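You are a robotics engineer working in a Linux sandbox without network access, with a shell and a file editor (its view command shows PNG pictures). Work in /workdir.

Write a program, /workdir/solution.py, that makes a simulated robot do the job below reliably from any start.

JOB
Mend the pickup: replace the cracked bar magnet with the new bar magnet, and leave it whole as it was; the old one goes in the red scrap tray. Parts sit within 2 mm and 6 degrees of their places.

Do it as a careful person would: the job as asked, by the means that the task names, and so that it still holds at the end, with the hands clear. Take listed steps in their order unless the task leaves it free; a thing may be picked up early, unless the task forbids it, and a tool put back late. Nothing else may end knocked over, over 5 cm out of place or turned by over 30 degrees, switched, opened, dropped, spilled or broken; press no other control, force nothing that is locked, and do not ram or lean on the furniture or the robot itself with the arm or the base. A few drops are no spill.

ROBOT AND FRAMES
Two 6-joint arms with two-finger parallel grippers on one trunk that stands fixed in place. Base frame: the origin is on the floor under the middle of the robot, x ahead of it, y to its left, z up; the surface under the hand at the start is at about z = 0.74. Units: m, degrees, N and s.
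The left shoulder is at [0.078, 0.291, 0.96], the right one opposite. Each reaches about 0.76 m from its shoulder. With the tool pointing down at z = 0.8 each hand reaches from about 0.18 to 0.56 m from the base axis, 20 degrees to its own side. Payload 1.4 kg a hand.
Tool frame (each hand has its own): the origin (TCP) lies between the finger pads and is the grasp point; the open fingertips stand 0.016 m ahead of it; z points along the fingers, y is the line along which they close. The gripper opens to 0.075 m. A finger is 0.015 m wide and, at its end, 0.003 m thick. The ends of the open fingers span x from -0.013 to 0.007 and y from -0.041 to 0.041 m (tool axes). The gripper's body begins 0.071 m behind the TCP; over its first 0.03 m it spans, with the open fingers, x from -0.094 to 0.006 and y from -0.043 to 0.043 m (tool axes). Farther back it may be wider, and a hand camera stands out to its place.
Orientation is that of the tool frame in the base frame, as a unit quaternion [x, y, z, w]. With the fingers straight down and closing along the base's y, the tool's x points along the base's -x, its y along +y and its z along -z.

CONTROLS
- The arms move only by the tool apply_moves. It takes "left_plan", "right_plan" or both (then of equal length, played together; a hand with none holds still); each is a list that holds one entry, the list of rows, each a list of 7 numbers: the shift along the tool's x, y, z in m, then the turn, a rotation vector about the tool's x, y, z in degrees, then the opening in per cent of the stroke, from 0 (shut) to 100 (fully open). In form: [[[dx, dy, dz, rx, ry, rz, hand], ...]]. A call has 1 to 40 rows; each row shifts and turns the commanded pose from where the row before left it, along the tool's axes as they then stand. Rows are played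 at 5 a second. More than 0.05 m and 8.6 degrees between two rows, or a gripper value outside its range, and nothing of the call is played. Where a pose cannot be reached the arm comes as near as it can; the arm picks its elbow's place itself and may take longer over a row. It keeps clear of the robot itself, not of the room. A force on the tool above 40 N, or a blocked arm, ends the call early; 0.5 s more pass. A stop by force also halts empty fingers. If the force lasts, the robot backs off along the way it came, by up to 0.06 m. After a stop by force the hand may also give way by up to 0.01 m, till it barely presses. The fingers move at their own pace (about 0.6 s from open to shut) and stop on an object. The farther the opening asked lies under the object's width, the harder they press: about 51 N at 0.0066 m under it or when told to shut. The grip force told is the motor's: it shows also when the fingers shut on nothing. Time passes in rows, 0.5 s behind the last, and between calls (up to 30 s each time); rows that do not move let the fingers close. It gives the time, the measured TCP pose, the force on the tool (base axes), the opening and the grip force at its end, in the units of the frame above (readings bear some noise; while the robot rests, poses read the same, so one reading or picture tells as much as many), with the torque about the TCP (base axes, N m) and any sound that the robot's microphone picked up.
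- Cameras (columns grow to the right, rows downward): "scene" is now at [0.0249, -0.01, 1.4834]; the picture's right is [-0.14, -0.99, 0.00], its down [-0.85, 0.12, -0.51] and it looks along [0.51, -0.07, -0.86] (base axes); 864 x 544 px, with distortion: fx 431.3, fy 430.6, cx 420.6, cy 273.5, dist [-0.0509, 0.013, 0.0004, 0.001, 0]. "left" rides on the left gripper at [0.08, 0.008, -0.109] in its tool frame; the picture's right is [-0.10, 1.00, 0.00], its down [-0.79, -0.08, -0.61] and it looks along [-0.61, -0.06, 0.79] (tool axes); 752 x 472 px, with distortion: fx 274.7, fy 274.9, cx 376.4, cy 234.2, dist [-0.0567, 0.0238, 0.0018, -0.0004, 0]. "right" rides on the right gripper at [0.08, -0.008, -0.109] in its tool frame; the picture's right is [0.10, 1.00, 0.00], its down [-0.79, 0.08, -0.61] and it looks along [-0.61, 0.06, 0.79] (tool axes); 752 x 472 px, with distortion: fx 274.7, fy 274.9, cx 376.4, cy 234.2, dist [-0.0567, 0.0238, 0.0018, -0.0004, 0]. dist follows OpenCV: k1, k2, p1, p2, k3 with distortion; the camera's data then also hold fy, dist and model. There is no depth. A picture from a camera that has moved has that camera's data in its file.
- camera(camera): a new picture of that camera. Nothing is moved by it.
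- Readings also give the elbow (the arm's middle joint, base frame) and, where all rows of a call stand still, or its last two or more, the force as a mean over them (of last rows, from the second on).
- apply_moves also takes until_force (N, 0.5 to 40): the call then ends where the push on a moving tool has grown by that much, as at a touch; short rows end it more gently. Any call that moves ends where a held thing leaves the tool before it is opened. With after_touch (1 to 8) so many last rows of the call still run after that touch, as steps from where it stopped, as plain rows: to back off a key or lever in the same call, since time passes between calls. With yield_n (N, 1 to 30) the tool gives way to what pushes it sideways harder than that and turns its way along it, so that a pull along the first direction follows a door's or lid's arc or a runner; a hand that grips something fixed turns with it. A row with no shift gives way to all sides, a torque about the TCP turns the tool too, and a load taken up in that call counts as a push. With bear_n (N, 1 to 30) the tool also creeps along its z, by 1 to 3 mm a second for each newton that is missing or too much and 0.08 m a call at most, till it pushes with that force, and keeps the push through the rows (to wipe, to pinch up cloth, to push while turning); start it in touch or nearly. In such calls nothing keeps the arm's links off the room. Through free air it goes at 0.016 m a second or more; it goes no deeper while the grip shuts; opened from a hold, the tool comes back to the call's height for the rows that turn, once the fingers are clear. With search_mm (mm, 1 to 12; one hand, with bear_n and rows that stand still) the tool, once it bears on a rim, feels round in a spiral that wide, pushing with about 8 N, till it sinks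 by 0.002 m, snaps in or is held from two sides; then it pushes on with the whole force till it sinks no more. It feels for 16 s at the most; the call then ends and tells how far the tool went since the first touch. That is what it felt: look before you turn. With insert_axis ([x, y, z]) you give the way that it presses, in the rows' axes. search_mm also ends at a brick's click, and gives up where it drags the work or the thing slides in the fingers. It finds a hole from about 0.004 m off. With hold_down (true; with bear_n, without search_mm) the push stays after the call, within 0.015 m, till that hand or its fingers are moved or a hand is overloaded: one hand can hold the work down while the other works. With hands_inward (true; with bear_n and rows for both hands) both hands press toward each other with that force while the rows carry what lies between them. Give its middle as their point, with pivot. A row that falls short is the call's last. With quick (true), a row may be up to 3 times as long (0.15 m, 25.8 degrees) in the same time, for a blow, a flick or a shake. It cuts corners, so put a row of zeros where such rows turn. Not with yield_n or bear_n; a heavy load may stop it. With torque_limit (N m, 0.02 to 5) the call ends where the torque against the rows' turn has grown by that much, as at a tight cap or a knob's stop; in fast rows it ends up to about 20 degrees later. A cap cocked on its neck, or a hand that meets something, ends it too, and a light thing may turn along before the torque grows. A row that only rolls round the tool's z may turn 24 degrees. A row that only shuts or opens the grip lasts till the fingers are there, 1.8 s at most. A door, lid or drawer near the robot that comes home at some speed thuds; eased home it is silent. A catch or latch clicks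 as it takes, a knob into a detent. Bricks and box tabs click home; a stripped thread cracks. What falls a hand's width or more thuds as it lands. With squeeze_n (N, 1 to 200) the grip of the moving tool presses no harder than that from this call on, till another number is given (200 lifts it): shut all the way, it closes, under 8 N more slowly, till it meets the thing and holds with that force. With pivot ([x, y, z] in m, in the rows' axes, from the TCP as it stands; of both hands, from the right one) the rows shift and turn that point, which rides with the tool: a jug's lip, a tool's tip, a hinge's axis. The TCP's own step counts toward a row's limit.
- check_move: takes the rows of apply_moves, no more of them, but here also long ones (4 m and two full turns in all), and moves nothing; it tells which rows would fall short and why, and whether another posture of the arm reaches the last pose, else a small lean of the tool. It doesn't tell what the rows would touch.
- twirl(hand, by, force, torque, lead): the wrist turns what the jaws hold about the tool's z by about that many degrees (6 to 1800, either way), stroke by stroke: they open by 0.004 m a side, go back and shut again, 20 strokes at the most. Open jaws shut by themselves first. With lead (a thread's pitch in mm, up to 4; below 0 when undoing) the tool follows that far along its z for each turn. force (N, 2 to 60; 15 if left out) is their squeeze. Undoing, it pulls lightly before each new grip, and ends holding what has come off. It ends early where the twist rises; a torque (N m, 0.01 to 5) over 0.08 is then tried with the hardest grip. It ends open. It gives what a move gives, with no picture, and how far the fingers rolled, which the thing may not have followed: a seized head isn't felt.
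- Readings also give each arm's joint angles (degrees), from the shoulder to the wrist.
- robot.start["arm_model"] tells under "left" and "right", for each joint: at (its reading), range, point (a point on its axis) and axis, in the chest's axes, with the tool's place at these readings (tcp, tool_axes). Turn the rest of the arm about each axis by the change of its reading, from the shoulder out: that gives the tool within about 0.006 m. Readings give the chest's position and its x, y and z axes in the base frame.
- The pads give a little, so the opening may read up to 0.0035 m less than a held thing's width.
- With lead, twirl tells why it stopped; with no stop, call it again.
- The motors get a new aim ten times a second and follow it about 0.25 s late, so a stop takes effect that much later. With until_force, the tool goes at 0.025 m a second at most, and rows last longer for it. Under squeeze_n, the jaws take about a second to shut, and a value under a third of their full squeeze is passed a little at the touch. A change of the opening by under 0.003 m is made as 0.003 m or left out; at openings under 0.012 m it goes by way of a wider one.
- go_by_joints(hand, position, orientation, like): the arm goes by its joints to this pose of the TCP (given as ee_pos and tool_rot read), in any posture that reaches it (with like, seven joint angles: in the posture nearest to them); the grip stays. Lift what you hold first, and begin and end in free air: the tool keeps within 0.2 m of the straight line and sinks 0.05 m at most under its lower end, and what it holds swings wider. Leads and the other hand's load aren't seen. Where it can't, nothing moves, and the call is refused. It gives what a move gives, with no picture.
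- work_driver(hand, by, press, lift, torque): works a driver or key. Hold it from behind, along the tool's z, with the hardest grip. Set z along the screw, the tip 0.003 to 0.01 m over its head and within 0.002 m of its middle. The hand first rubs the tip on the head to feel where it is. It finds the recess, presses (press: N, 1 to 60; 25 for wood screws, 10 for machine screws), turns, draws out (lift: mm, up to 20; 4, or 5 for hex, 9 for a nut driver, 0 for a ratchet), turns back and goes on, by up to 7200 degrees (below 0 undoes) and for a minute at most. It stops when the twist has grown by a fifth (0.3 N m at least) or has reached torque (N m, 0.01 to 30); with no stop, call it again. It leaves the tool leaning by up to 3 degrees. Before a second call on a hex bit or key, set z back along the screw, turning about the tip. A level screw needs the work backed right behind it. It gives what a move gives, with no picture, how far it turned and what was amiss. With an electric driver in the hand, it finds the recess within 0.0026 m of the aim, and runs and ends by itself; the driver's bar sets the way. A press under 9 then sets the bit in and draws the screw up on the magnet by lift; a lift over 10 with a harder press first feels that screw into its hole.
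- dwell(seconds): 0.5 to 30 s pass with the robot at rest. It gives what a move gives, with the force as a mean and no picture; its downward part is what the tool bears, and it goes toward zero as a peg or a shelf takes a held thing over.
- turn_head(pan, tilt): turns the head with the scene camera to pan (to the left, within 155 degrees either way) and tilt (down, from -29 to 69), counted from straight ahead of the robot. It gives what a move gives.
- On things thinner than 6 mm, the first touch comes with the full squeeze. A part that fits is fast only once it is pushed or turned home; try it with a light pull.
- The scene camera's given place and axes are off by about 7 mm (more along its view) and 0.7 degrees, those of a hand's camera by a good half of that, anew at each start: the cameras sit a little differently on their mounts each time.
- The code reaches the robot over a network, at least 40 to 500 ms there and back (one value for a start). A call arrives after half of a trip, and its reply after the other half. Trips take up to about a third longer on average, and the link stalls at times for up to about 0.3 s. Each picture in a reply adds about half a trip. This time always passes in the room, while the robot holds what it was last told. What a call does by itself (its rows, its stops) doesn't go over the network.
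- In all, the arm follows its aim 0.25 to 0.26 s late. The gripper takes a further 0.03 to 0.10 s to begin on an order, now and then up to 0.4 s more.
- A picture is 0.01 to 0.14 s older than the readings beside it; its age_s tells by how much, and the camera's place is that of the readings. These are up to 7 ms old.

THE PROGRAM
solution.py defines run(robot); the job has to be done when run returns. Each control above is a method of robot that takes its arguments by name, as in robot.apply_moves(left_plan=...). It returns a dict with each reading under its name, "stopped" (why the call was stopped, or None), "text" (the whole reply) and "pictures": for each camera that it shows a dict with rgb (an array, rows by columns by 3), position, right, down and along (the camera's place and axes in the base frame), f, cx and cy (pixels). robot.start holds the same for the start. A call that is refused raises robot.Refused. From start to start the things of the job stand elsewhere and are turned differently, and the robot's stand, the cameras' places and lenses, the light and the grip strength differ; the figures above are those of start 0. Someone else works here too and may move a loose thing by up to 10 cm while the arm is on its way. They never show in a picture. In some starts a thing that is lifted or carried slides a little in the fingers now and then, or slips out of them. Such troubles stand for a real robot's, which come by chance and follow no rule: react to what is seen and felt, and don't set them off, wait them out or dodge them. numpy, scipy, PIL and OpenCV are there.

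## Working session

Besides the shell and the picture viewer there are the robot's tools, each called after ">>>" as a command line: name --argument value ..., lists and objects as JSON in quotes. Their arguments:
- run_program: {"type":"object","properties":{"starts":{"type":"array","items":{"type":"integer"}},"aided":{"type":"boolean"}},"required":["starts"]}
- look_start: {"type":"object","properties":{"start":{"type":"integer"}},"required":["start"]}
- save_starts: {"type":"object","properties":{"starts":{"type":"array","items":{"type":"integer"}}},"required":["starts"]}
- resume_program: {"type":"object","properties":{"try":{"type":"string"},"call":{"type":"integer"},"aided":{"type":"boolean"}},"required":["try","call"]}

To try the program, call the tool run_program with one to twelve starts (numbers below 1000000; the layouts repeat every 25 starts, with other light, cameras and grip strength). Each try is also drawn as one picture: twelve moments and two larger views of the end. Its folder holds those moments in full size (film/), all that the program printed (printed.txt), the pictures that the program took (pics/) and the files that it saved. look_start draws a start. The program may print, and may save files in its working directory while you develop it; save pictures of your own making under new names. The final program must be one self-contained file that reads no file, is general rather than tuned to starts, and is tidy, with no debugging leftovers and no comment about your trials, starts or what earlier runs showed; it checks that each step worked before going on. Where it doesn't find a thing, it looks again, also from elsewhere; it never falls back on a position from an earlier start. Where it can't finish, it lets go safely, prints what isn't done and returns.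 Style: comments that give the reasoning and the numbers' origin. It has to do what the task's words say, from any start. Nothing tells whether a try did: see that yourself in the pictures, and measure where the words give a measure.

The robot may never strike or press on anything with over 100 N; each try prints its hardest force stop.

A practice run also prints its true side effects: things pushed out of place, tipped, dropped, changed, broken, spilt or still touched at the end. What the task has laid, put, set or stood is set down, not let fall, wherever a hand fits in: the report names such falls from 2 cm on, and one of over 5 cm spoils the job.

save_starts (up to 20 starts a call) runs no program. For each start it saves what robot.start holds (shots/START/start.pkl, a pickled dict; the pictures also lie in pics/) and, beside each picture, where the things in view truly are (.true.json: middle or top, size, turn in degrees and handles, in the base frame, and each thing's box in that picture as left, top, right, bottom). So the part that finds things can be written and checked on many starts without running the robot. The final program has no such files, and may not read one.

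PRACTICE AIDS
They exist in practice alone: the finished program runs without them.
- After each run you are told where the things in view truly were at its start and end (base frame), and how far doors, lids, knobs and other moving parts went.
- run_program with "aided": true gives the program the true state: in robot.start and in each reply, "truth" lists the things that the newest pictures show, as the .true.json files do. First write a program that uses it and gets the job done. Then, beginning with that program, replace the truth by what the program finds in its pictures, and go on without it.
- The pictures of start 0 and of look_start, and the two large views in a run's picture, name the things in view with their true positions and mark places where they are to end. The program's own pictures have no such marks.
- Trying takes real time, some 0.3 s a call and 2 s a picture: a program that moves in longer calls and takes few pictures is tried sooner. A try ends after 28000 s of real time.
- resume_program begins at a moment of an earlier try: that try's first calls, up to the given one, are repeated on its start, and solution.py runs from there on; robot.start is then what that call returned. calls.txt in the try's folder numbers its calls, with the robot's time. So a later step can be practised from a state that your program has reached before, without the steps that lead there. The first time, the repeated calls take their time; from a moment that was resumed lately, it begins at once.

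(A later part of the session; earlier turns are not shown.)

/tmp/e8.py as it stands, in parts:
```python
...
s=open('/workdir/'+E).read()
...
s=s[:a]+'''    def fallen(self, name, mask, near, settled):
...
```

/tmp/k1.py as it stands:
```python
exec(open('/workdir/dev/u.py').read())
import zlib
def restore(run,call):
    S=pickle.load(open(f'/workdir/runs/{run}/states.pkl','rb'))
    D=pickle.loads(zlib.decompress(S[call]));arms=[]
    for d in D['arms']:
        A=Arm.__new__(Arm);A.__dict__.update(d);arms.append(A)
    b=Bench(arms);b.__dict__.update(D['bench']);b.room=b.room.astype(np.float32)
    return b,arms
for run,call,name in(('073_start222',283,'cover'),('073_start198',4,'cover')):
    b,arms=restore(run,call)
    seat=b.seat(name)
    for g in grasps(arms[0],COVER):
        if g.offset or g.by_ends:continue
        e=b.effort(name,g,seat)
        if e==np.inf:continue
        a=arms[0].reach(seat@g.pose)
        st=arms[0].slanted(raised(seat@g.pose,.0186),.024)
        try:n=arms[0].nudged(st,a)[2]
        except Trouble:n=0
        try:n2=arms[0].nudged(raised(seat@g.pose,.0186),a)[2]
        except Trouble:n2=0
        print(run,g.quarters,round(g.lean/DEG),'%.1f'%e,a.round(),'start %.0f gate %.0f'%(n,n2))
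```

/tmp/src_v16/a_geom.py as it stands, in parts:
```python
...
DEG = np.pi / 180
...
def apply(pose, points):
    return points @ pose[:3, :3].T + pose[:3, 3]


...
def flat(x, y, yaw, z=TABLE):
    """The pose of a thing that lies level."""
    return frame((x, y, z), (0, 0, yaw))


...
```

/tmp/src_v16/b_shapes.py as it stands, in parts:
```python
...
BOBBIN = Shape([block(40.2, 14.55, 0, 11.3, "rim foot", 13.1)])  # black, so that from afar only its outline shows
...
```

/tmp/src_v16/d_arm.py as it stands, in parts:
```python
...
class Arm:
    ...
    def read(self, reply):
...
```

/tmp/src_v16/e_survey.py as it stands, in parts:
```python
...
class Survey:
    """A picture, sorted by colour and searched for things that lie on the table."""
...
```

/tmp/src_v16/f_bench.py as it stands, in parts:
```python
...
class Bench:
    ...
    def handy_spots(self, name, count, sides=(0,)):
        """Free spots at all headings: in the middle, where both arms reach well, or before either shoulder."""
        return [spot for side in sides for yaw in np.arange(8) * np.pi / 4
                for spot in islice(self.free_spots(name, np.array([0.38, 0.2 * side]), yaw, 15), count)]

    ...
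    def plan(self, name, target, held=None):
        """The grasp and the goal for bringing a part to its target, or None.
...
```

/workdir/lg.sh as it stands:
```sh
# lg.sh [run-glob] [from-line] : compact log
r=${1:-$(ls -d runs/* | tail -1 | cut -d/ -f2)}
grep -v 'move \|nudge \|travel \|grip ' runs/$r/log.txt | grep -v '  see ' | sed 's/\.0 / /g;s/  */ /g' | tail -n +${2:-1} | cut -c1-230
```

>>> run_program --starts '[110,111,112,113,114,115,116,117,118,119,121,123]' --aided true

```text
start 110: the program ran to its end; ended at 1165 s after 416 calls; force stops 0; side effects: soap bobbin on the floor; picture: runs/077_start110/film.png
truly, at the start (base frame, m): new bar magnet middle [0.453, 0.052, 0.743], turned -169.0 degrees; wound bobbin middle [0.545, 0.13, 0.782], turned -90.0 degrees; pickup cover middle [0.545, 0.13, 0.779], turned -90.0 degrees; red scrap tray top [0.555, -0.16, 0.744], turned -90.0 degrees; magnet rest middle [0.475, -0.04, 0.744], turned -90.0 degrees; red scrap tray middle [0.555, -0.16, 0.752], turned -90.0 degrees
truly, at the end (base frame, m): new bar magnet middle [0.545, 0.13, 0.773], turned 90.0 degrees; wound bobbin middle [0.287, 0.374, 0.006], turned 88.0 degrees; pickup cover middle [0.45, 0.309, 0.751], turned -89.0 degrees; cracked bar magnet middle [0.561, -0.158, 0.747], turned -90.0 degrees; red scrap tray top [0.555, -0.16, 0.744], turned -90.0 degrees; red scrap tray middle [0.555, -0.16, 0.752], turned -90.0 degrees
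65 the held thing left the tool ( 
121 the held thing left the tool ( 
218 the left arm stopped: stopped  e held thing left th
236 neither hand can get at the bo 
267 the right hand does not see th 
284 the bobbin cannot be found 
299 the bobbin cannot be found 
314 the bobbin cannot be found 
333 the right hand does not see th 
350 the bobbin cannot be found 
371 the right hand does not see th 
388 neither hand can get at the bo 
415 the left hand does not see the 
Not finished: the pickup is not put together again; the left hand does not see the bobbin where it was

start 111: the program ran to its end; ended at 999 s after 411 calls; force stops 0; side effects: none; picture: runs/077_start111/film.png
truly, at the start (base frame, m): new bar magnet middle [0.358, 0.087, 0.743], turned 107.0 degrees; wound bobbin middle [0.495, 0.18, 0.782], turned -90.0 degrees; pickup cover middle [0.495, 0.18, 0.779], turned -90.0 degrees; red scrap tray top [0.505, -0.11, 0.744], turned -90.0 degrees; magnet rest middle [0.425, 0.01, 0.744], turned -90.0 degrees; red scrap tray middle [0.505, -0.11, 0.752], turned -90.0 degrees; pickup leaflet middle [0.637, 0.329, 0.873], turned -87.0 degrees
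truly, at the end (base frame, m): wound bobbin middle [0.494, 0.18, 0.782], turned 90.0 degrees; pickup cover middle [0.495, 0.18, 0.779], turned -91.0 degrees; cracked bar magnet middle [0.509, -0.107, 0.747], turned 1.0 degrees; red scrap tray top [0.505, -0.11, 0.744], turned -90.0 degrees; pickup leaflet middle [0.637, 0.329, 0.873], turned -87.0 degrees
28 the held thing left the tool ( 
81 the held thing left the tool ( 
275 the held thing left the tool ( 
Done: the new magnet is in the pickup, and the cracked one is in the scrap tray.

start 112: the program ran to its end; ended at 657 s after 190 calls; force stops 0; side effects: none; picture: runs/077_start112/film.png
truly, at the start (base frame, m): new bar magnet middle [0.384, -0.119, 0.743], turned -163.0 degrees; wound bobbin middle [0.495, 0.13, 0.782], turned -90.0 degrees; pickup cover middle [0.495, 0.13, 0.779], turned -90.0 degrees; red scrap tray top [0.505, -0.16, 0.744], turned -90.0 degrees; magnet rest middle [0.425, -0.04, 0.744], turned -90.0 degrees; red scrap tray middle [0.505, -0.16, 0.752], turned -90.0 degrees
truly, at the end (base frame, m): new bar magnet middle [0.384, -0.119, 0.743], turned -163.0 degrees; wound bobbin middle [0.415, 0.14, 0.756], turned -90.0 degrees; pickup cover middle [0.425, 0.141, 0.751], turned -90.0 degrees; cracked bar magnet middle [0.495, 0.13, 0.773], turned -90.0 degrees; red scrap tray top [0.505, -0.16, 0.744], turned -90.0 degrees; red scrap tray middle [0.505, -0.16, 0.752], turned -90.0 degrees; magnet rest middle [0.425, -0.04, 0.744], turned -90.0 degrees
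26 the held thing left the tool ( 
51 the left arm stopped: stopped   held thing left the
61 the bobbin cannot be found 
71 the bobbin cannot be found 
80 the bobbin cannot be found 
114 the fingers missed the bobbin 
125 the bobbin cannot be found 
135 the bobbin cannot be found 
145 the bobbin cannot be found 
154 the bobbin cannot be found 
166 the bobbin cannot be found 
178 the bobbin cannot be found 
189 the bobbin cannot be found 
Not finished: the cracked magnet is not in the scrap tray; the new magnet is not in the pickup; the pickup is not put together again; the bobbin cannot be found

start 113: the program ran to its end; ended at 730 s after 349 calls; force stops 0; side effects: none; picture: runs/077_start113/film.png
truly, at the start (base frame, m): new bar magnet middle [0.458, 0.241, 0.743], turned -157.0 degrees; wound bobbin middle [0.545, 0.18, 0.782], turned -90.0 degrees; pickup cover middle [0.545, 0.18, 0.779], turned -90.0 degrees; red scrap tray top [0.555, -0.11, 0.744], turned -90.0 degrees; magnet rest middle [0.475, 0.01, 0.744], turned -90.0 degrees; red scrap tray middle [0.555, -0.11, 0.752], turned -90.0 degrees; pickup leaflet middle [0.716, 0.339, 0.873], turned -87.0 degrees
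truly, at the end (base frame, m): wound bobbin middle [0.546, 0.18, 0.782], turned 90.0 degrees; pickup cover middle [0.545, 0.18, 0.779], turned -90.0 degrees; cracked bar magnet middle [0.557, -0.112, 0.747], turned -180.0 degrees; red scrap tray top [0.556, -0.113, 0.744], turned -90.0 degrees
49 the held thing left the tool ( 
166 the held thing left the tool ( 
Done: the new magnet is in the pickup, and the cracked one is in the scrap tray.

start 114: the program ran to its end; ended at 798 s after 366 calls; force stops 0; side effects: none; picture: runs/077_start114/film.png
truly, at the start (base frame, m): new bar magnet middle [0.417, 0.087, 0.743], turned -116.0 degrees; wound bobbin middle [0.545, 0.23, 0.782], turned -90.0 degrees; pickup cover middle [0.545, 0.23, 0.779], turned -90.0 degrees; red scrap tray top [0.555, -0.06, 0.744], turned -90.0 degrees; magnet rest middle [0.475, 0.06, 0.744], turned -90.0 degrees; red scrap tray middle [0.555, -0.06, 0.752], turned -90.0 degrees; pickup leaflet middle [0.702, 0.362, 0.873], turned -86.0 degrees
truly, at the end (base frame, m): wound bobbin middle [0.545, 0.23, 0.782], turned 90.0 degrees; pickup cover middle [0.545, 0.23, 0.779], turned -91.0 degrees; cracked bar magnet middle [0.558, -0.057, 0.747], turned -1.0 degrees; red scrap tray top [0.556, -0.06, 0.744], turned -90.0 degrees
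56 the held thing left the tool ( 
142 the held thing left the tool ( 
Done: the new magnet is in the pickup, and the cracked one is in the scrap tray.

start 115: the program ran to its end; ended at 571 s after 299 calls; force stops 0; side effects: none; picture: runs/077_start115/film.png
truly, at the start (base frame, m): new bar magnet middle [0.464, 0.058, 0.743], turned -39.0 degrees; wound bobbin middle [0.545, 0.13, 0.782], turned -90.0 degrees; pickup cover middle [0.545, 0.13, 0.779], turned -90.0 degrees; red scrap tray top [0.555, -0.16, 0.744], turned -90.0 degrees; magnet rest middle [0.475, -0.04, 0.744], turned -90.0 degrees; red scrap tray middle [0.555, -0.16, 0.752], turned -90.0 degrees
truly, at the end (base frame, m): wound bobbin middle [0.546, 0.13, 0.782], turned -90.0 degrees; pickup cover middle [0.545, 0.13, 0.779], turned -90.0 degrees; cracked bar magnet middle [0.558, -0.159, 0.747], turned -180.0 degrees; red scrap tray top [0.555, -0.16, 0.744], turned -90.0 degrees
62 the held thing left the tool ( 
Done: the new magnet is in the pickup, and the cracked one is in the scrap tray.

start 116: the program ran to its end; ended at 502 s after 253 calls; force stops 0; side effects: none; picture: runs/077_start116/film.png
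truly, at the start (base frame, m): new bar magnet middle [0.346, 0.155, 0.743], turned -98.0 degrees; wound bobbin middle [0.495, 0.18, 0.782], turned -90.0 degrees; pickup cover middle [0.495, 0.18, 0.779], turned -90.0 degrees; red scrap tray top [0.505, -0.11, 0.744], turned -90.0 degrees; magnet rest middle [0.425, 0.01, 0.744], turned -90.0 degrees; red scrap tray middle [0.505, -0.11, 0.752], turned -90.0 degrees; pickup leaflet middle [0.649, 0.246, 0.873], turned -92.0 degrees
truly, at the end (base frame, m): wound bobbin middle [0.494, 0.18, 0.782], turned -90.0 degrees; pickup cover middle [0.495, 0.18, 0.779], turned -90.0 degrees; cracked bar magnet middle [0.505, -0.114, 0.747], turned -45.0 degrees; red scrap tray top [0.506, -0.11, 0.744], turned -90.0 degrees; red scrap tray middle [0.506, -0.11, 0.752], turned -90.0 degrees
56 the held thing left the tool ( 
162 the held thing left the tool ( 
Done: the new magnet is in the pickup, and the cracked one is in the scrap tray.

start 117: the program ran to its end; ended at 816 s after 340 calls; force stops 0; side effects: none; picture: runs/077_start117/film.png
truly, at the start (base frame, m): new bar magnet middle [0.569, 0.017, 0.743], turned 85.0 degrees; wound bobbin middle [0.495, 0.18, 0.782], turned -90.0 degrees; pickup cover middle [0.495, 0.18, 0.779], turned -90.0 degrees; red scrap tray top [0.505, -0.11, 0.744], turned -90.0 degrees; magnet rest middle [0.425, 0.01, 0.744], turned -90.0 degrees; red scrap tray middle [0.505, -0.11, 0.752], turned -90.0 degrees; pickup leaflet middle [0.673, 0.283, 0.873], turned -90.0 degrees
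truly, at the end (base frame, m): wound bobbin middle [0.494, 0.18, 0.782], turned -90.0 degrees; pickup cover middle [0.495, 0.18, 0.779], turned 90.0 degrees; cracked bar magnet middle [0.506, -0.113, 0.747], turned -46.0 degrees; red scrap tray top [0.505, -0.11, 0.744], turned -90.0 degrees
26 the held thing left the tool ( 
51 the held thing left the tool ( 
165 the bobbin has been moved to w n another way
Done: the new magnet is in the pickup, and the cracked one is in the scrap tray.

start 118: the program ran to its end; ended at 777 s after 367 calls; force stops 0; side effects: none; picture: runs/077_start118/film.png
truly, at the start (base frame, m): new bar magnet middle [0.503, 0.016, 0.743], turned -116.0 degrees; wound bobbin middle [0.495, 0.13, 0.782], turned -90.0 degrees; pickup cover middle [0.495, 0.13, 0.779], turned -90.0 degrees; red scrap tray top [0.505, -0.16, 0.744], turned -90.0 degrees; magnet rest middle [0.425, -0.04, 0.744], turned -90.0 degrees; red scrap tray middle [0.505, -0.16, 0.752], turned -90.0 degrees; pickup leaflet middle [0.69, 0.246, 0.873], turned -90.0 degrees
truly, at the end (base frame, m): wound bobbin middle [0.495, 0.13, 0.782], turned 90.0 degrees; pickup cover middle [0.495, 0.13, 0.779], turned -90.0 degrees; cracked bar magnet middle [0.509, -0.161, 0.747], turned 0.0 degrees; red scrap tray top [0.505, -0.16, 0.744], turned -90.0 degrees; red scrap tray middle [0.505, -0.16, 0.752], turned -90.0 degrees
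55 the held thing left the tool ( 
241 the right hand does not see th 
Done: the new magnet is in the pickup, and the cracked one is in the scrap tray.

start 119: the program ran to its end; ended at 439 s after 213 calls; force stops 0; side effects: none; picture: runs/077_start119/film.png
truly, at the start (base frame, m): new bar magnet middle [0.37, -0.021, 0.743], turned -43.0 degrees; wound bobbin middle [0.495, 0.03, 0.782], turned -90.0 degrees; pickup cover middle [0.495, 0.03, 0.779], turned -90.0 degrees; red scrap tray top [0.463, -0.232, 0.744], turned -4.0 degrees; magnet rest middle [0.425, -0.14, 0.744], turned -90.0 degrees; red scrap tray middle [0.463, -0.232, 0.752], turned -4.0 degrees; pickup leaflet middle [0.641, 0.129, 0.873], turned -89.0 degrees
truly, at the end (base frame, m): wound bobbin middle [0.495, 0.03, 0.782], turned -90.0 degrees; pickup cover middle [0.495, 0.03, 0.779], turned -89.0 degrees; cracked bar magnet middle [0.465, -0.23, 0.747], turned 132.0 degrees; red scrap tray top [0.463, -0.232, 0.744], turned -4.0 degrees; red scrap tray middle [0.463, -0.232, 0.752], turned -4.0 degrees; magnet rest middle [0.425, -0.14, 0.744], turned -90.0 degrees
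54 the held thing left the tool ( 
Done: the new magnet is in the pickup, and the cracked one is in the scrap tray.

start 121: the program ran to its end; ended at 488 s after 273 calls; force stops 0; side effects: none; picture: runs/077_start121/film.png
truly, at the start (base frame, m): new bar magnet middle [0.467, 0.058, 0.743], turned -72.0 degrees; wound bobbin middle [0.545, 0.08, 0.782], turned -90.0 degrees; pickup cover middle [0.545, 0.08, 0.779], turned -90.0 degrees; red scrap tray top [0.498, -0.187, 0.744], turned 0.0 degrees; magnet rest middle [0.475, -0.09, 0.744], turned -90.0 degrees; red scrap tray middle [0.498, -0.187, 0.752], turned 0.0 degrees
truly, at the end (base frame, m): wound bobbin middle [0.545, 0.081, 0.782], turned -89.0 degrees; pickup cover middle [0.545, 0.08, 0.779], turned -89.0 degrees; cracked bar magnet middle [0.5, -0.186, 0.747], turned 0.0 degrees; red scrap tray top [0.498, -0.187, 0.744], turned 0.0 degrees; red scrap tray middle [0.498, -0.187, 0.752], turned 0.0 degrees; magnet rest middle [0.475, -0.09, 0.744], turned -90.0 degrees
Done: the new magnet is in the pickup, and the cracked one is in the scrap tray.

start 123: the program ran to its end; ended at 1129 s after 406 calls; force stops 0; side effects: none; picture: runs/077_start123/film.png
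truly, at the start (base frame, m): new bar magnet middle [0.511, -0.033, 0.743], turned 159.0 degrees; wound bobbin middle [0.545, 0.08, 0.782], turned -90.0 degrees; pickup cover middle [0.545, 0.08, 0.779], turned -90.0 degrees; red scrap tray top [0.48, -0.187, 0.744], turned 176.0 degrees; magnet rest middle [0.475, -0.09, 0.744], turned -90.0 degrees; red scrap tray middle [0.48, -0.187, 0.752], turned 176.0 degrees; pickup leaflet middle [0.709, 0.151, 0.873], turned -96.0 degrees
truly, at the end (base frame, m): new bar magnet middle [0.546, 0.079, 0.773], turned 90.0 degrees; wound bobbin middle [0.428, -0.431, 0.746], turned -92.0 degrees; pickup cover middle [0.443, 0.272, 0.751], turned -90.0 degrees; cracked bar magnet middle [0.477, -0.186, 0.747], turned 176.0 degrees; red scrap tray top [0.48, -0.187, 0.744], turned 176.0 degrees; red scrap tray middle [0.48, -0.187, 0.752], turned 176.0 degrees; magnet rest middle [0.475, -0.09, 0.744], turned -90.0 degrees
82 the held thing left the tool ( 
92 the left hand does not see the was
214 the held thing left the tool ( 
240 the left arm stopped: stopped  e held thing left th
EXC IndexError('index -1 is out of bounds for axis 0 with size 0')
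```

```bash
cd /workdir && for s in 110 112 123; do echo == $s; sh lg.sh 077_start$s | grep -v 'steer\|in seat\|SURVEY' | cut -c1-250 | head -48; done
```

```text
== 110
 4 10 ODD 
 4 10 TRANSFER cover -> table
 4 10 PICK cover left lean 20 ends False off 0 way 0 at 532 145 768 0 0 -89.3
 30 65 heard: pop
 32 67 LAY 430 320 740 0 0 -89.3
 43 88 TRANSFER bobbin -> table
 43 88 PICK bobbin left lean 30 ends False off 0 way 0 at 532 145 776 0 0 -89.3
 63 118 LAY 430 200 740 0 0 -89.3
 65 127 FAKE SLIP bobbin 53
 65 127 TROUBLE the held thing left the tool (fake)
 69 136 ODD bobbin TRUE 365 147 z 6 yaw -95 tilt 180.0
 69 136 INSPECT bobbin 351.5 160.2 740 -0 -0 -93.8
 72 149 MADE OUT bobbin merit 0.87 way 2 351.3 168.7 740 -0 -0 -95.2 TRUE 365 147 z 6 yaw -95 tilt 180.0
 72 149 TRANSFER cracked magnet -> tray
 72 149 PICK cracked magnet left lean 25 ends False off 0 way 0 at 532 145 769.5 0 0 -89.3
 88 189 LAY 440 150 740 -0 -0 -90.0
100 211 TRANSFER cracked magnet -> tray
100 211 PICK cracked magnet right lean 30 ends False off 0 way 0 at 442 142.6 740 0 0 -89.9
120 256 LAY 544.8 -146.1 744 -0 -0 -178.9
121 260 FAKE SLIP cracked magnet 95
121 260 TROUBLE the held thing left the tool (fake)
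125 271 ODD bobbin TRUE 365 147 z 6 yaw -95 tilt 180.0
125 271 INSPECT cracked magnet 480.4 88 740 0 0 -74.9
128 285 MADE OUT cracked magnet merit 0.84 way 0 479 87.9 740 0 0 -77.1 TRUE 493 74 z 3 yaw -78 tilt 0.0
128 285 INSPECT bobbin 351.6 160.2 740 -0 -0 -93.7
131 295 MADE OUT bobbin merit 0.82 way 2 352.5 164 740 -0 -0 -93.9 TRUE 365 147 z 6 yaw -95 tilt 180.0
131 295 TRANSFER cracked magnet -> tray
131 295 PICK cracked magnet right lean 30 ends True off 0 way 0 at 479 87.9 740 0 0 -77.1
146 337 LAY 544.7 -146.1 744 0 0 -88.8
149 344 SLID 0 -0 0.3 2 0.1 -0 0.90 TRUE 485 -196 z 95 yaw -90 tilt 3.0
161 366 TRANSFER new magnet -> pickup
161 366 PICK new magnet left lean 20 ends False off 0 way 0 at 440 65 740 -0 -0 -167.1
179 404 INSERT
182 414 SLID 0 -0.1 -1.2 -0 -0.3 -0.2 0.94 TRUE 543 135 z 73 yaw 90 tilt 3.0
197 434 LANDED 0.6 0.5 0.2 -0.3 0.4 0.1 TRUE 545 130 z 33 yaw 90 tilt 0.0
201 440 TRANSFER bobbin -> upright
201 440 PICK bobbin left lean 45 ends False off -22 way 2 at 352.5 164 740 -0 -0 -93.9
216 468 LAY 466.2 423.8 781.6 -120 49.7 84.0
218 475 heard: thud
218 475 STOP stopped in row 18 (left hand): the held thing left the tool; the commanded pose is now the measured one [0.3589, 0.2284, 0.7903] [0.2404, -0.36, 1.0155]
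218 475 TROUBLE the left arm stopped: stopped in row 18 (left hand): the held thing left the tool; the commanded pose is now the measured one
224 486 ODD bobbin TRUE 287 374 z -734 yaw 88 tilt 180.0
224 486 INSPECT bobbin 350.7 217 740 0 0 -45.4
227 499 MADE OUT bobbin merit 0.32 way 2 323.7 177.4 740 -0 -0 -90 TRUE 287 374 z -734 yaw 88 tilt 180.0
230 506 MADE OUT bobbin merit 0.33 way 2 323.5 172.8 740 0 0 -90 TRUE 287 374 z -734 yaw 88 tilt 180.0
233 517 MADE OUT bobbin merit 0.30 way 2 216.5 225.7 740 -0.2 0.3 -124.3 
236 522 MADE OUT bobbin merit 0.42 way 2 239.9 209.4 740 -0 -0 -134.6 
236 522 TRANSFER bobbin -> upright
== 112
 4 10 ODD 
 4 10 TRANSFER cover -> table
 4 10 PICK cover left lean 10 ends False off 0 way 0 at 495.2 124.2 768 0 0 -90.0
 23 49 heard: pop
 24 49 LAY 390 320 740 0 0 -90.0
 26 57 FAKE SLIP cover 27
 26 57 TROUBLE the held thing left the tool (fake)
 30 65 ODD cover TRUE 433 138 z 11 yaw -91 tilt 180.0
 30 65 INSPECT cover 432.7 132.4 740 -0 -0 -90.6
 33 78 MADE OUT cover merit 0.71 way 2 431.7 132.3 740 -0 -0 -90.5 TRUE 433 138 z 11 yaw -91 tilt 180.0
 33 78 TRANSFER bobbin -> table
 33 78 PICK bobbin left lean 10 ends False off 0 way 0 at 495.2 124.2 776 0 0 -90.0
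 50 112 LAY 390 260 740 0 0 -90.0
 51 114 STOP stopped in row 8 (left hand): the held thing left the tool; the commanded pose is now the measured one [0.4915, 0.1426, 0.8246] [0.2332, -0.3504, 1.0004]
 51 114 TROUBLE the left arm stopped: stopped in row 8 (left hand): the held thing left the tool; the commanded pose is now the measured one
 55 123 ODD bobbin TRUE 415 140 z 16 yaw -90 tilt 90.0; cover TRUE 425 141 z 11 yaw -90 tilt 180.0
 55 123 INSPECT bobbin 802.6 -132.7 740 0 0 -87.7
 58 137 MADE OUT bobbin merit 0.00 way 0 0 0 0 0 0 0 TRUE 415 140 z 16 yaw -90 tilt 90.0
 61 149 MADE OUT bobbin merit 0.00 way 0 0 0 0 0 0 0 TRUE 415 140 z 16 yaw -90 tilt 90.0
 61 149 TROUBLE the bobbin cannot be found
 64 162 ODD bobbin TRUE 415 140 z 16 yaw -90 tilt 90.0; cover TRUE 425 141 z 11 yaw -90 tilt 180.0
 64 162 INSPECT bobbin 802.7 -132 740 0 0 -87.6
 67 177 MADE OUT bobbin merit 0.00 way 0 0 0 0 0 0 0 TRUE 415 140 z 16 yaw -90 tilt 90.0
 71 194 MADE OUT bobbin merit 0.00 way 0 0 0 0 0 0 0 TRUE 415 140 z 16 yaw -90 tilt 90.0
 71 194 TROUBLE the bobbin cannot be found
 74 207 ODD bobbin TRUE 415 140 z 16 yaw -90 tilt 90.0; cover TRUE 425 141 z 11 yaw -90 tilt 180.0
 74 207 INSPECT bobbin 802.8 -131.8 740 0 0 88.8
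 77 221 MADE OUT bobbin merit 0.00 way 0 0 0 0 0 0 0 TRUE 415 140 z 16 yaw -90 tilt 90.0
 80 233 MADE OUT bobbin merit 0.00 way 0 0 0 0 0 0 0 TRUE 415 140 z 16 yaw -90 tilt 90.0
 80 233 TROUBLE the bobbin cannot be found
 83 246 ODD bobbin TRUE 415 140 z 16 yaw -90 tilt 90.0; cover TRUE 425 141 z 11 yaw -90 tilt 180.0
 83 246 INSPECT bobbin 802.5 -131.3 740 0 0 -88.2
 86 262 MADE OUT bobbin merit 0.39 way 1 411.3 133.6 740 0 0 90.6 TRUE 415 140 z 16 yaw -90 tilt 90.0
 90 284 MADE OUT bobbin merit 0.40 way 0 495.2 124.2 776 0 0 -90 TRUE 415 140 z 16 yaw -90 tilt 90.0
 90 284 INSPECT cover 425.8 135.9 740 0 0 -89.7
 93 293 MADE OUT cover merit 0.48 way 0 423.6 135.6 740 0 0 -89.7 TRUE 425 141 z 11 yaw -90 tilt 180.0
 96 302 MADE OUT cover merit 0.48 way 0 424.1 135.9 740 0 0 -89.8 TRUE 425 141 z 11 yaw -90 tilt 180.0
 99 316 MADE OUT cover merit 0.68 way 1 431.6 142 740 0 0 90.5 TRUE 425 141 z 11 yaw -90 tilt 180.0
 99 316 TRANSFER bobbin -> table
 99 316 PICK bobbin left lean 15 ends False off 0 way 0 at 495.2 124.2 776 0 0 -90.0
114 344 TROUBLE the fingers missed the bobbin
119 354 ODD bobbin TRUE 415 140 z 16 yaw -90 tilt 90.0; cover TRUE 425 141 z 11 yaw -90 tilt 180.0
119 354 INSPECT bobbin 802.9 -139.8 740 0 0 -87.6
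122 368 MADE OUT bobbin merit 0.00 way 0 0 0 0 0 0 0 TRUE 415 140 z 16 yaw -90 tilt 90.0
125 379 MADE OUT bobbin merit 0.00 way 0 0 0 0 0 0 0 TRUE 415 140 z 16 yaw -90 tilt 90.0
125 379 TROUBLE the bobbin cannot be found
128 391 ODD bobbin TRUE 415 140 z 16 yaw -90 tilt 90.0; cover TRUE 425 141 z 11 yaw -90 tilt 180.0
128 391 INSPECT bobbin 802.6 -137.3 740 0 0 -87.9
== 123
 4 12 ODD 
 4 12 TRANSFER cover -> table
 4 12 PICK cover left lean 15 ends False off 0 way 0 at 535.1 76.6 768 -0 -0 -90.6
 26 68 heard: pop
 28 70 SLID 0 -0 -6.5 0.1 -0.1 -0 0.67 TRUE 545 80 z 65 yaw -90 tilt 1.0
 28 70 LAY 430 280 740 -0 -0 -90.6
 42 104 TRANSFER bobbin -> table
 42 104 PICK bobbin left lean 25 ends False off 0 way 0 at 535.1 76.6 776 -0 -0 -90.6
 56 131 LAY 430 140 740 -0 -0 -90.6
 67 156 TRANSFER cracked magnet -> tray
 67 156 PICK cracked magnet left lean 20 ends False off 0 way 0 at 535.1 76.6 769.5 -0 -0 -90.6
 81 191 LAY 410 0 740 0 0 45.0
 82 199 FAKE SLIP cracked magnet 91
 82 199 TROUBLE the held thing left the tool (fake)
 86 209 ODD 
 86 209 INSPECT cracked magnet 441.2 43.2 740 0 0 -23.7
 89 226 MADE OUT cracked magnet merit 0.84 way 1 460.4 57.8 740 0 0 139.8 TRUE 471 60 z 3 yaw -39 tilt 0.0
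 89 226 TRANSFER cracked magnet -> tray
 89 226 PICK cracked magnet left lean 10 ends False off 0 way 1 at 460.4 57.8 740 0 0 139.8
 92 250 TROUBLE the left hand does not see the cracked magnet where it was
101 278 ODD 
101 278 INSPECT cracked magnet 460.4 57.8 740 0 0 139.8
104 293 MADE OUT cracked magnet merit 0.84 way 0 459.4 57.8 740 0 0 -40.5 TRUE 471 60 z 3 yaw -39 tilt 0.0
104 293 TRANSFER cracked magnet -> tray
104 293 PICK cracked magnet left lean 10 ends False off 0 way 0 at 459.4 57.8 740 0 0 139.5
120 337 LAY 410 0 740 0 0 45.0
123 347 SLID 0 -0 -0.9 -0 -0.3 -0 0.85 TRUE 421 6 z 38 yaw -135 tilt 4.0
131 363 TRANSFER cracked magnet -> tray
131 363 PICK cracked magnet right lean 10 ends False off 0 way 0 at 410.4 -1.7 740 0 0 44.7
148 407 LAY 470.8 -188.7 744 0 0 -3.9
162 438 TRANSFER new magnet -> pickup
162 438 PICK new magnet left lean 25 ends False off 0 way 0 at 502.4 -33.8 740 0 0 -21.7
177 474 INSERT
191 502 LANDED -0.1 0.4 0.5 -1 -0 0.5 TRUE 546 80 z 33 yaw 90 tilt 1.0
195 509 TRANSFER bobbin -> pickup
195 509 PICK bobbin left lean 20 ends False off 0 way 0 at 435 144.8 740 -0 -0 -90.1
212 542 INSERT
214 552 FAKE SLIP bobbin 100
214 552 TROUBLE the held thing left the tool (fake)
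218 563 ODD 
218 563 INSPECT bobbin 447.6 97.7 740 -0 -0 -93.4
221 578 MADE OUT bobbin merit 0.88 way 0 447 97.1 740 -0 -0 -93.5 TRUE 458 100 z 6 yaw -93 tilt 0.0
221 578 TRANSFER bobbin -> pickup
221 578 PICK bobbin left lean 15 ends False off 0 way 0 at 447 97.1 740 -0 -0 -93.5
238 620 INSERT
240 627 STOP stopped in row 12 (left hand): the held thing left the tool; the commanded pose is now the measured one [0.5311, 0.0578, 0.8371] [0.2416, -0.3477, 1.0039]
240 627 TROUBLE the left arm stopped: stopped in row 12 (left hand): the held thing left the tool; the commanded pose is now the measured one
244 638 ODD bobbin TRUE 434 56 z 6 yaw -67 tilt 180.0
```

```bash
cd /workdir && sh lg.sh 077_start123 | grep -v 'steer\|in seat\|SURVEY' | cut -c1-250 | tail -n +48; tail -25 runs/077_start123/printed.txt; ls runs/077_start110/pics | head -5; ls runs/077_start110/pics | grep scene
```

```text
244 638 ODD bobbin TRUE 434 56 z 6 yaw -67 tilt 180.0
244 638 INSPECT bobbin 423.2 54.1 740 0 0 -67.5
247 653 MADE OUT bobbin merit 0.93 way 2 422.6 53.6 740 0 0 -67.8 TRUE 434 56 z 6 yaw -67 tilt 180.0
247 653 TRANSFER bobbin -> upright
247 653 PICK bobbin right lean 15 ends False off 0 way 2 at 422.6 53.6 740 0 0 -67.8
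269 710 LAY 440 -330 740 -0 -0 -90.0
280 736 TRANSFER bobbin -> upright
280 736 PICK bobbin right lean 45 ends False off 22 way 2 at 440 -331.8 740 0 0 -89.9
297 771 SLID -0 0 -0.8 -0.2 1.1 0 0.92 TRUE 455 -325 z 24 yaw -91 tilt 177.0
297 771 LAY 410 -292.9 781.6 83.7 -83.7 58.6
305 798 LEAN OVER
310 810 INSPECT bobbin 403.4 -337.2 740 0 0 82.5
313 818 MADE OUT bobbin merit 0.91 way 0 411.2 -311.8 740 -0 -0 -90.8 TRUE 418 -309 z 6 yaw -91 tilt 0.0
313 818 TRANSFER bobbin -> pickup
313 818 DRAG bobbin right lean 10 by -0.3 -25 0 0 0 0.0
325 858 INSPECT bobbin 400.1 -345.2 740 0 0 89.4
328 866 MADE OUT bobbin merit 0.80 way 0 411.3 -333.2 740 -0 -0 -92.2 TRUE 420 -330 z 6 yaw -91 tilt 0.0
328 866 TRANSFER bobbin -> pickup
328 866 DRAG bobbin right lean 10 by -0.3 -25 0 0 0 0.0
340 906 INSPECT bobbin 402.8 -365.7 740 0 0 89.1
343 914 MADE OUT bobbin merit 0.78 way 0 414.1 -349.3 740 -0 -0 -92.3 TRUE 423 -346 z 6 yaw -91 tilt 0.0
343 914 TRANSFER bobbin -> pickup
343 914 DRAG bobbin right lean 10 by -0.3 -25 0 0 0 0.0
355 954 INSPECT bobbin 405.9 -381.4 740 0 0 89.3
358 963 MADE OUT bobbin merit 0.80 way 0 415.8 -369.3 740 -0 -0 -92.5 TRUE 425 -366 z 6 yaw -92 tilt 0.0
358 963 TRANSFER bobbin -> pickup
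358 963 DRAG bobbin right lean 10 by -0.3 -25 0 0 0 0.0
370 1002 INSPECT bobbin 407.5 -399.9 740 0 0 88.9
373 1011 MADE OUT bobbin merit 0.76 way 0 415.1 -393.2 740 -0 -0 -92.9 TRUE 424 -390 z 6 yaw -92 tilt 0.0
373 1011 TRANSFER bobbin -> pickup
373 1011 DRAG bobbin right lean 10 by -0.3 -25 0 0 0 0.0
385 1050 INSPECT bobbin 407 -424.1 740 0 0 88.6
388 1059 MADE OUT bobbin merit 0.75 way 0 417.5 -414.2 740 -0 -0 -92.9 TRUE 427 -411 z 6 yaw -92 tilt 0.0
388 1059 TRANSFER bobbin -> pickup
388 1059 DRAG bobbin right lean 10 by -0.3 -25 0 0 0 0.0
400 1098 INSPECT bobbin 409.7 -445.4 740 0 0 88.7
403 1107 MADE OUT bobbin merit 0.77 way 0 418.3 -434 740 -0 -0 -92.9 TRUE 428 -431 z 6 yaw -92 tilt 0.0
403 1107 TRANSFER bobbin -> pickup
403 1107 DRAG bobbin right lean 10 by -0.3 -25 0 0 0 0.0
Traceback (most recent call last):
 File "solution.py", line 1815, in run
 try: (_resumed if _RESUME else _run)(_Robot(robot))
 ~~~~~~~~~~~~~~~~~~~~~~~~~~~~~~~^^^^^^^^^^^^^^^
 File "solution.py", line 1662, in run
 Job(robot).work()
 ~~~~~~~~~~~~~~~^^
 File "solution.py", line 1636, in work
 self.transfer(*move)
 ~~~~~~~~~~~~~^^^^^^^
 File "solution.py", line 1792, in g
 return f(J,*a)
 File "solution.py", line 1713, in g
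 return f(s,*a,**kw)
 File "solution.py", line 1566, in transfer
 return self.drag(name, *bench.plan_drag(name))
 ~~~~~~~~~^^^^^^^^^^^^^^^^^^^^^^^^^^^^^^
 File "solution.py", line 1713, in g
 return f(s,*a,**kw)
 File "solution.py", line 1398, in drag
 self.reach_for(name, press)
 ~~~~~~~~~~~~~~^^^^^^^^^^^^^
 File "solution.py", line 1340, in reach_for
 goal, seen = look(FAR), bench.place[name]
 ~~~~^^^^^
 File "solution.py", line 1333, in look
 self.sight(arm, arm.look(), "pickup" if name in bench.seated else name, doubt)
 ~~~~~~~~~~^^^^^^^^^^^^^^^^^^^^^^^^^^^^^^^^^^^^^^^^^^^^^^^^^^^^^^^^^^^^^^^^^^^^
 File "solution.py", line 1744, in _sight
 _sg(J,arm,p,n,d)
 ~~~^^^^^^^^^^^^^
 File "solution.py", line 1190, in sight
 view = Survey(picture)
 File "solution.py", line 677, in __init__
 warmth = warmth - np.percentile(warmth[ahead], 20)
 ~~~~~~~~~~~~~^^^^^^^^^^^^^^^^^^^
IndexError: index -1 is out of bounds for axis 0 with size 0
406 1128 END cpu 175
82 the held thing left the tool ( 
92 the left hand does not see the was
214 the held thing left the tool ( 
240 the left arm stopped: stopped  e held thing left th
EXC IndexError('index -1 is out of bounds for axis 0 with size 0')
000_left.json
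000_left.png
000_right.json
000_right.png
000_scene.json
000_scene.json
000_scene.png
005_scene.json
005_scene.png
089_scene.json
089_scene.png
155_scene.json
155_scene.png
264_scene.json
264_scene.png
280_scene.json
280_scene.png
282_scene.json
282_scene.png
284_scene.json
284_scene.png
315_scene.json
315_scene.png
331_scene.json
331_scene.png
347_scene.json
347_scene.png
363_scene.json
363_scene.png
385_scene.json
385_scene.png
401_scene.json
401_scene.png
425_scene.json
425_scene.png
441_scene.json
441_scene.png
```

View /workdir/runs/077_start123/film.png

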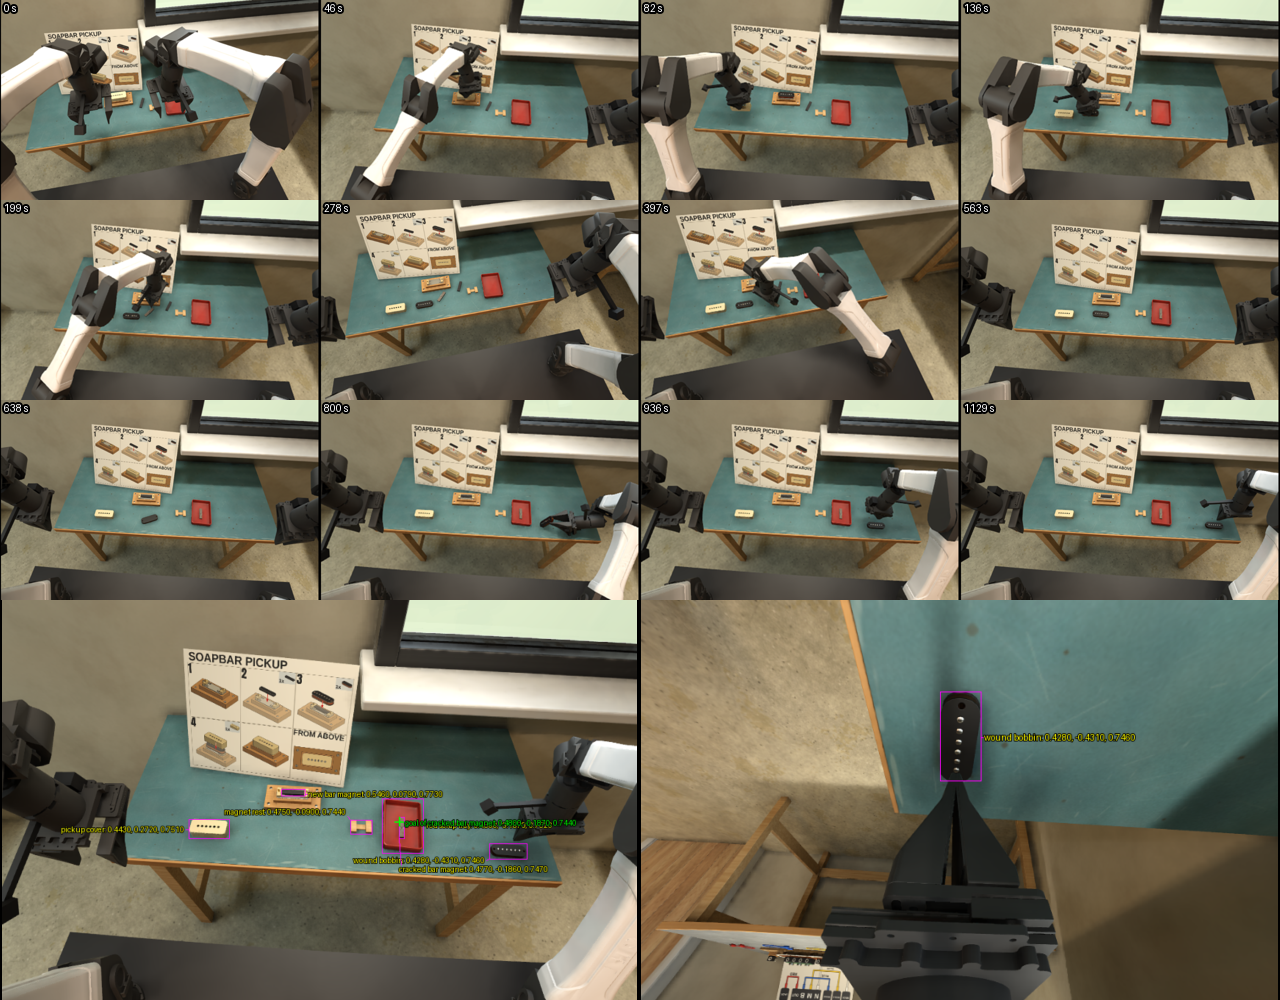

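```bash
cd /workdir && cat > /tmp/k2.py <<'E'
exec(open('/tmp/k1.py').read().split("for run,call")[0])
b,arms=restore('077_start123',313)
print({k:v[:2,3].round(3).tolist() for k,v in b.place.items()})
print('plan',b.plan('bobbin','pickup'))
print(sorted({tuple(s[:2,3].round(2).tolist()) for s in b.handy_spots('bobbin',12)}))
m=(b.room>0).astype(np.uint8)
old=apply(flat(.423,.054,-67.5*DEG),BOBBIN.corners)[:,:2]
cv2.fillConvexPoly(m,cv2.convexHull(((old-Survey.ORIGIN)/Survey.CELL).astype(np.int32)[:,::-1].copy()),1)
m2=cv2.dilate(m&~(b.room>0),np.ones((13,13)))|m
b.room=cv2.distanceTransform(m2,cv2.DIST_L2,5)*Survey.CELL
print(sorted({tuple(s[:2,3].round(2).tolist()) for s in b.handy_spots('bobbin',12)}))
p=b.plan('bobbin','pickup');print('plan',p and (p[0].arm.hand,p[1][:2,3]))
E
python3 /tmp/k2.py; grep -n "MISHAPS" src/a_geom.py
```

```text
{'body': [0.0, 0.0], 'pickup': [0.535, 0.077], 'leaflet': [0.623, 0.157], 'tray': [0.469, -0.192], 'rest': [0.463, -0.094], 'new magnet': [0.535, 0.077], 'bobbin': [0.411, -0.312], 'cover': [0.435, 0.272], 'sill': [0.535, 0.076]}
plan None
[(0.41, -0.33), (0.44, -0.33), (0.44, -0.3), (0.47, -0.33), (0.47, -0.3), (0.5, -0.33), (0.5, -0.3), (0.53, -0.3), (0.53, 0.24), (0.53, 0.27), (0.53, 0.3), (0.56, -0.3), (0.59, -0.27), (0.62, -0.27), (0.62, -0.24), (0.62, -0.21), (0.62, -0.18), (0.62, -0.15), (0.62, -0.12), (0.65, -0.24), (0.65, -0.21), (0.65, -0.18), (0.65, -0.15), (0.65, -0.12), (0.68, -0.18), (0.68, -0.15), (0.68, -0.12)]
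[(0.41, 0.03), (0.41, 0.06), (0.41, 0.09), (0.41, 0.12), (0.41, 0.15), (0.44, -0.33), (0.44, -0.3), (0.44, 0.03), (0.44, 0.06), (0.44, 0.09), (0.44, 0.12), (0.44, 0.15), (0.47, -0.33), (0.47, -0.3), (0.5, -0.33), (0.5, -0.3), (0.53, -0.3), (0.53, 0.24), (0.56, -0.3), (0.59, -0.27), (0.62, -0.24), (0.62, -0.21), (0.62, -0.18), (0.62, -0.15), (0.62, -0.12), (0.65, -0.24), (0.65, -0.21), (0.65, -0.18), (0.65, -0.15), (0.65, -0.12), (0.68, -0.18), (0.68, -0.15), (0.68, -0.12)]
plan ('right', array([  0.41,   0.03]))
32:MISHAPS = Trouble, ValueError, LookupError  # also a picture or a posture that the sums cannot cope with
```

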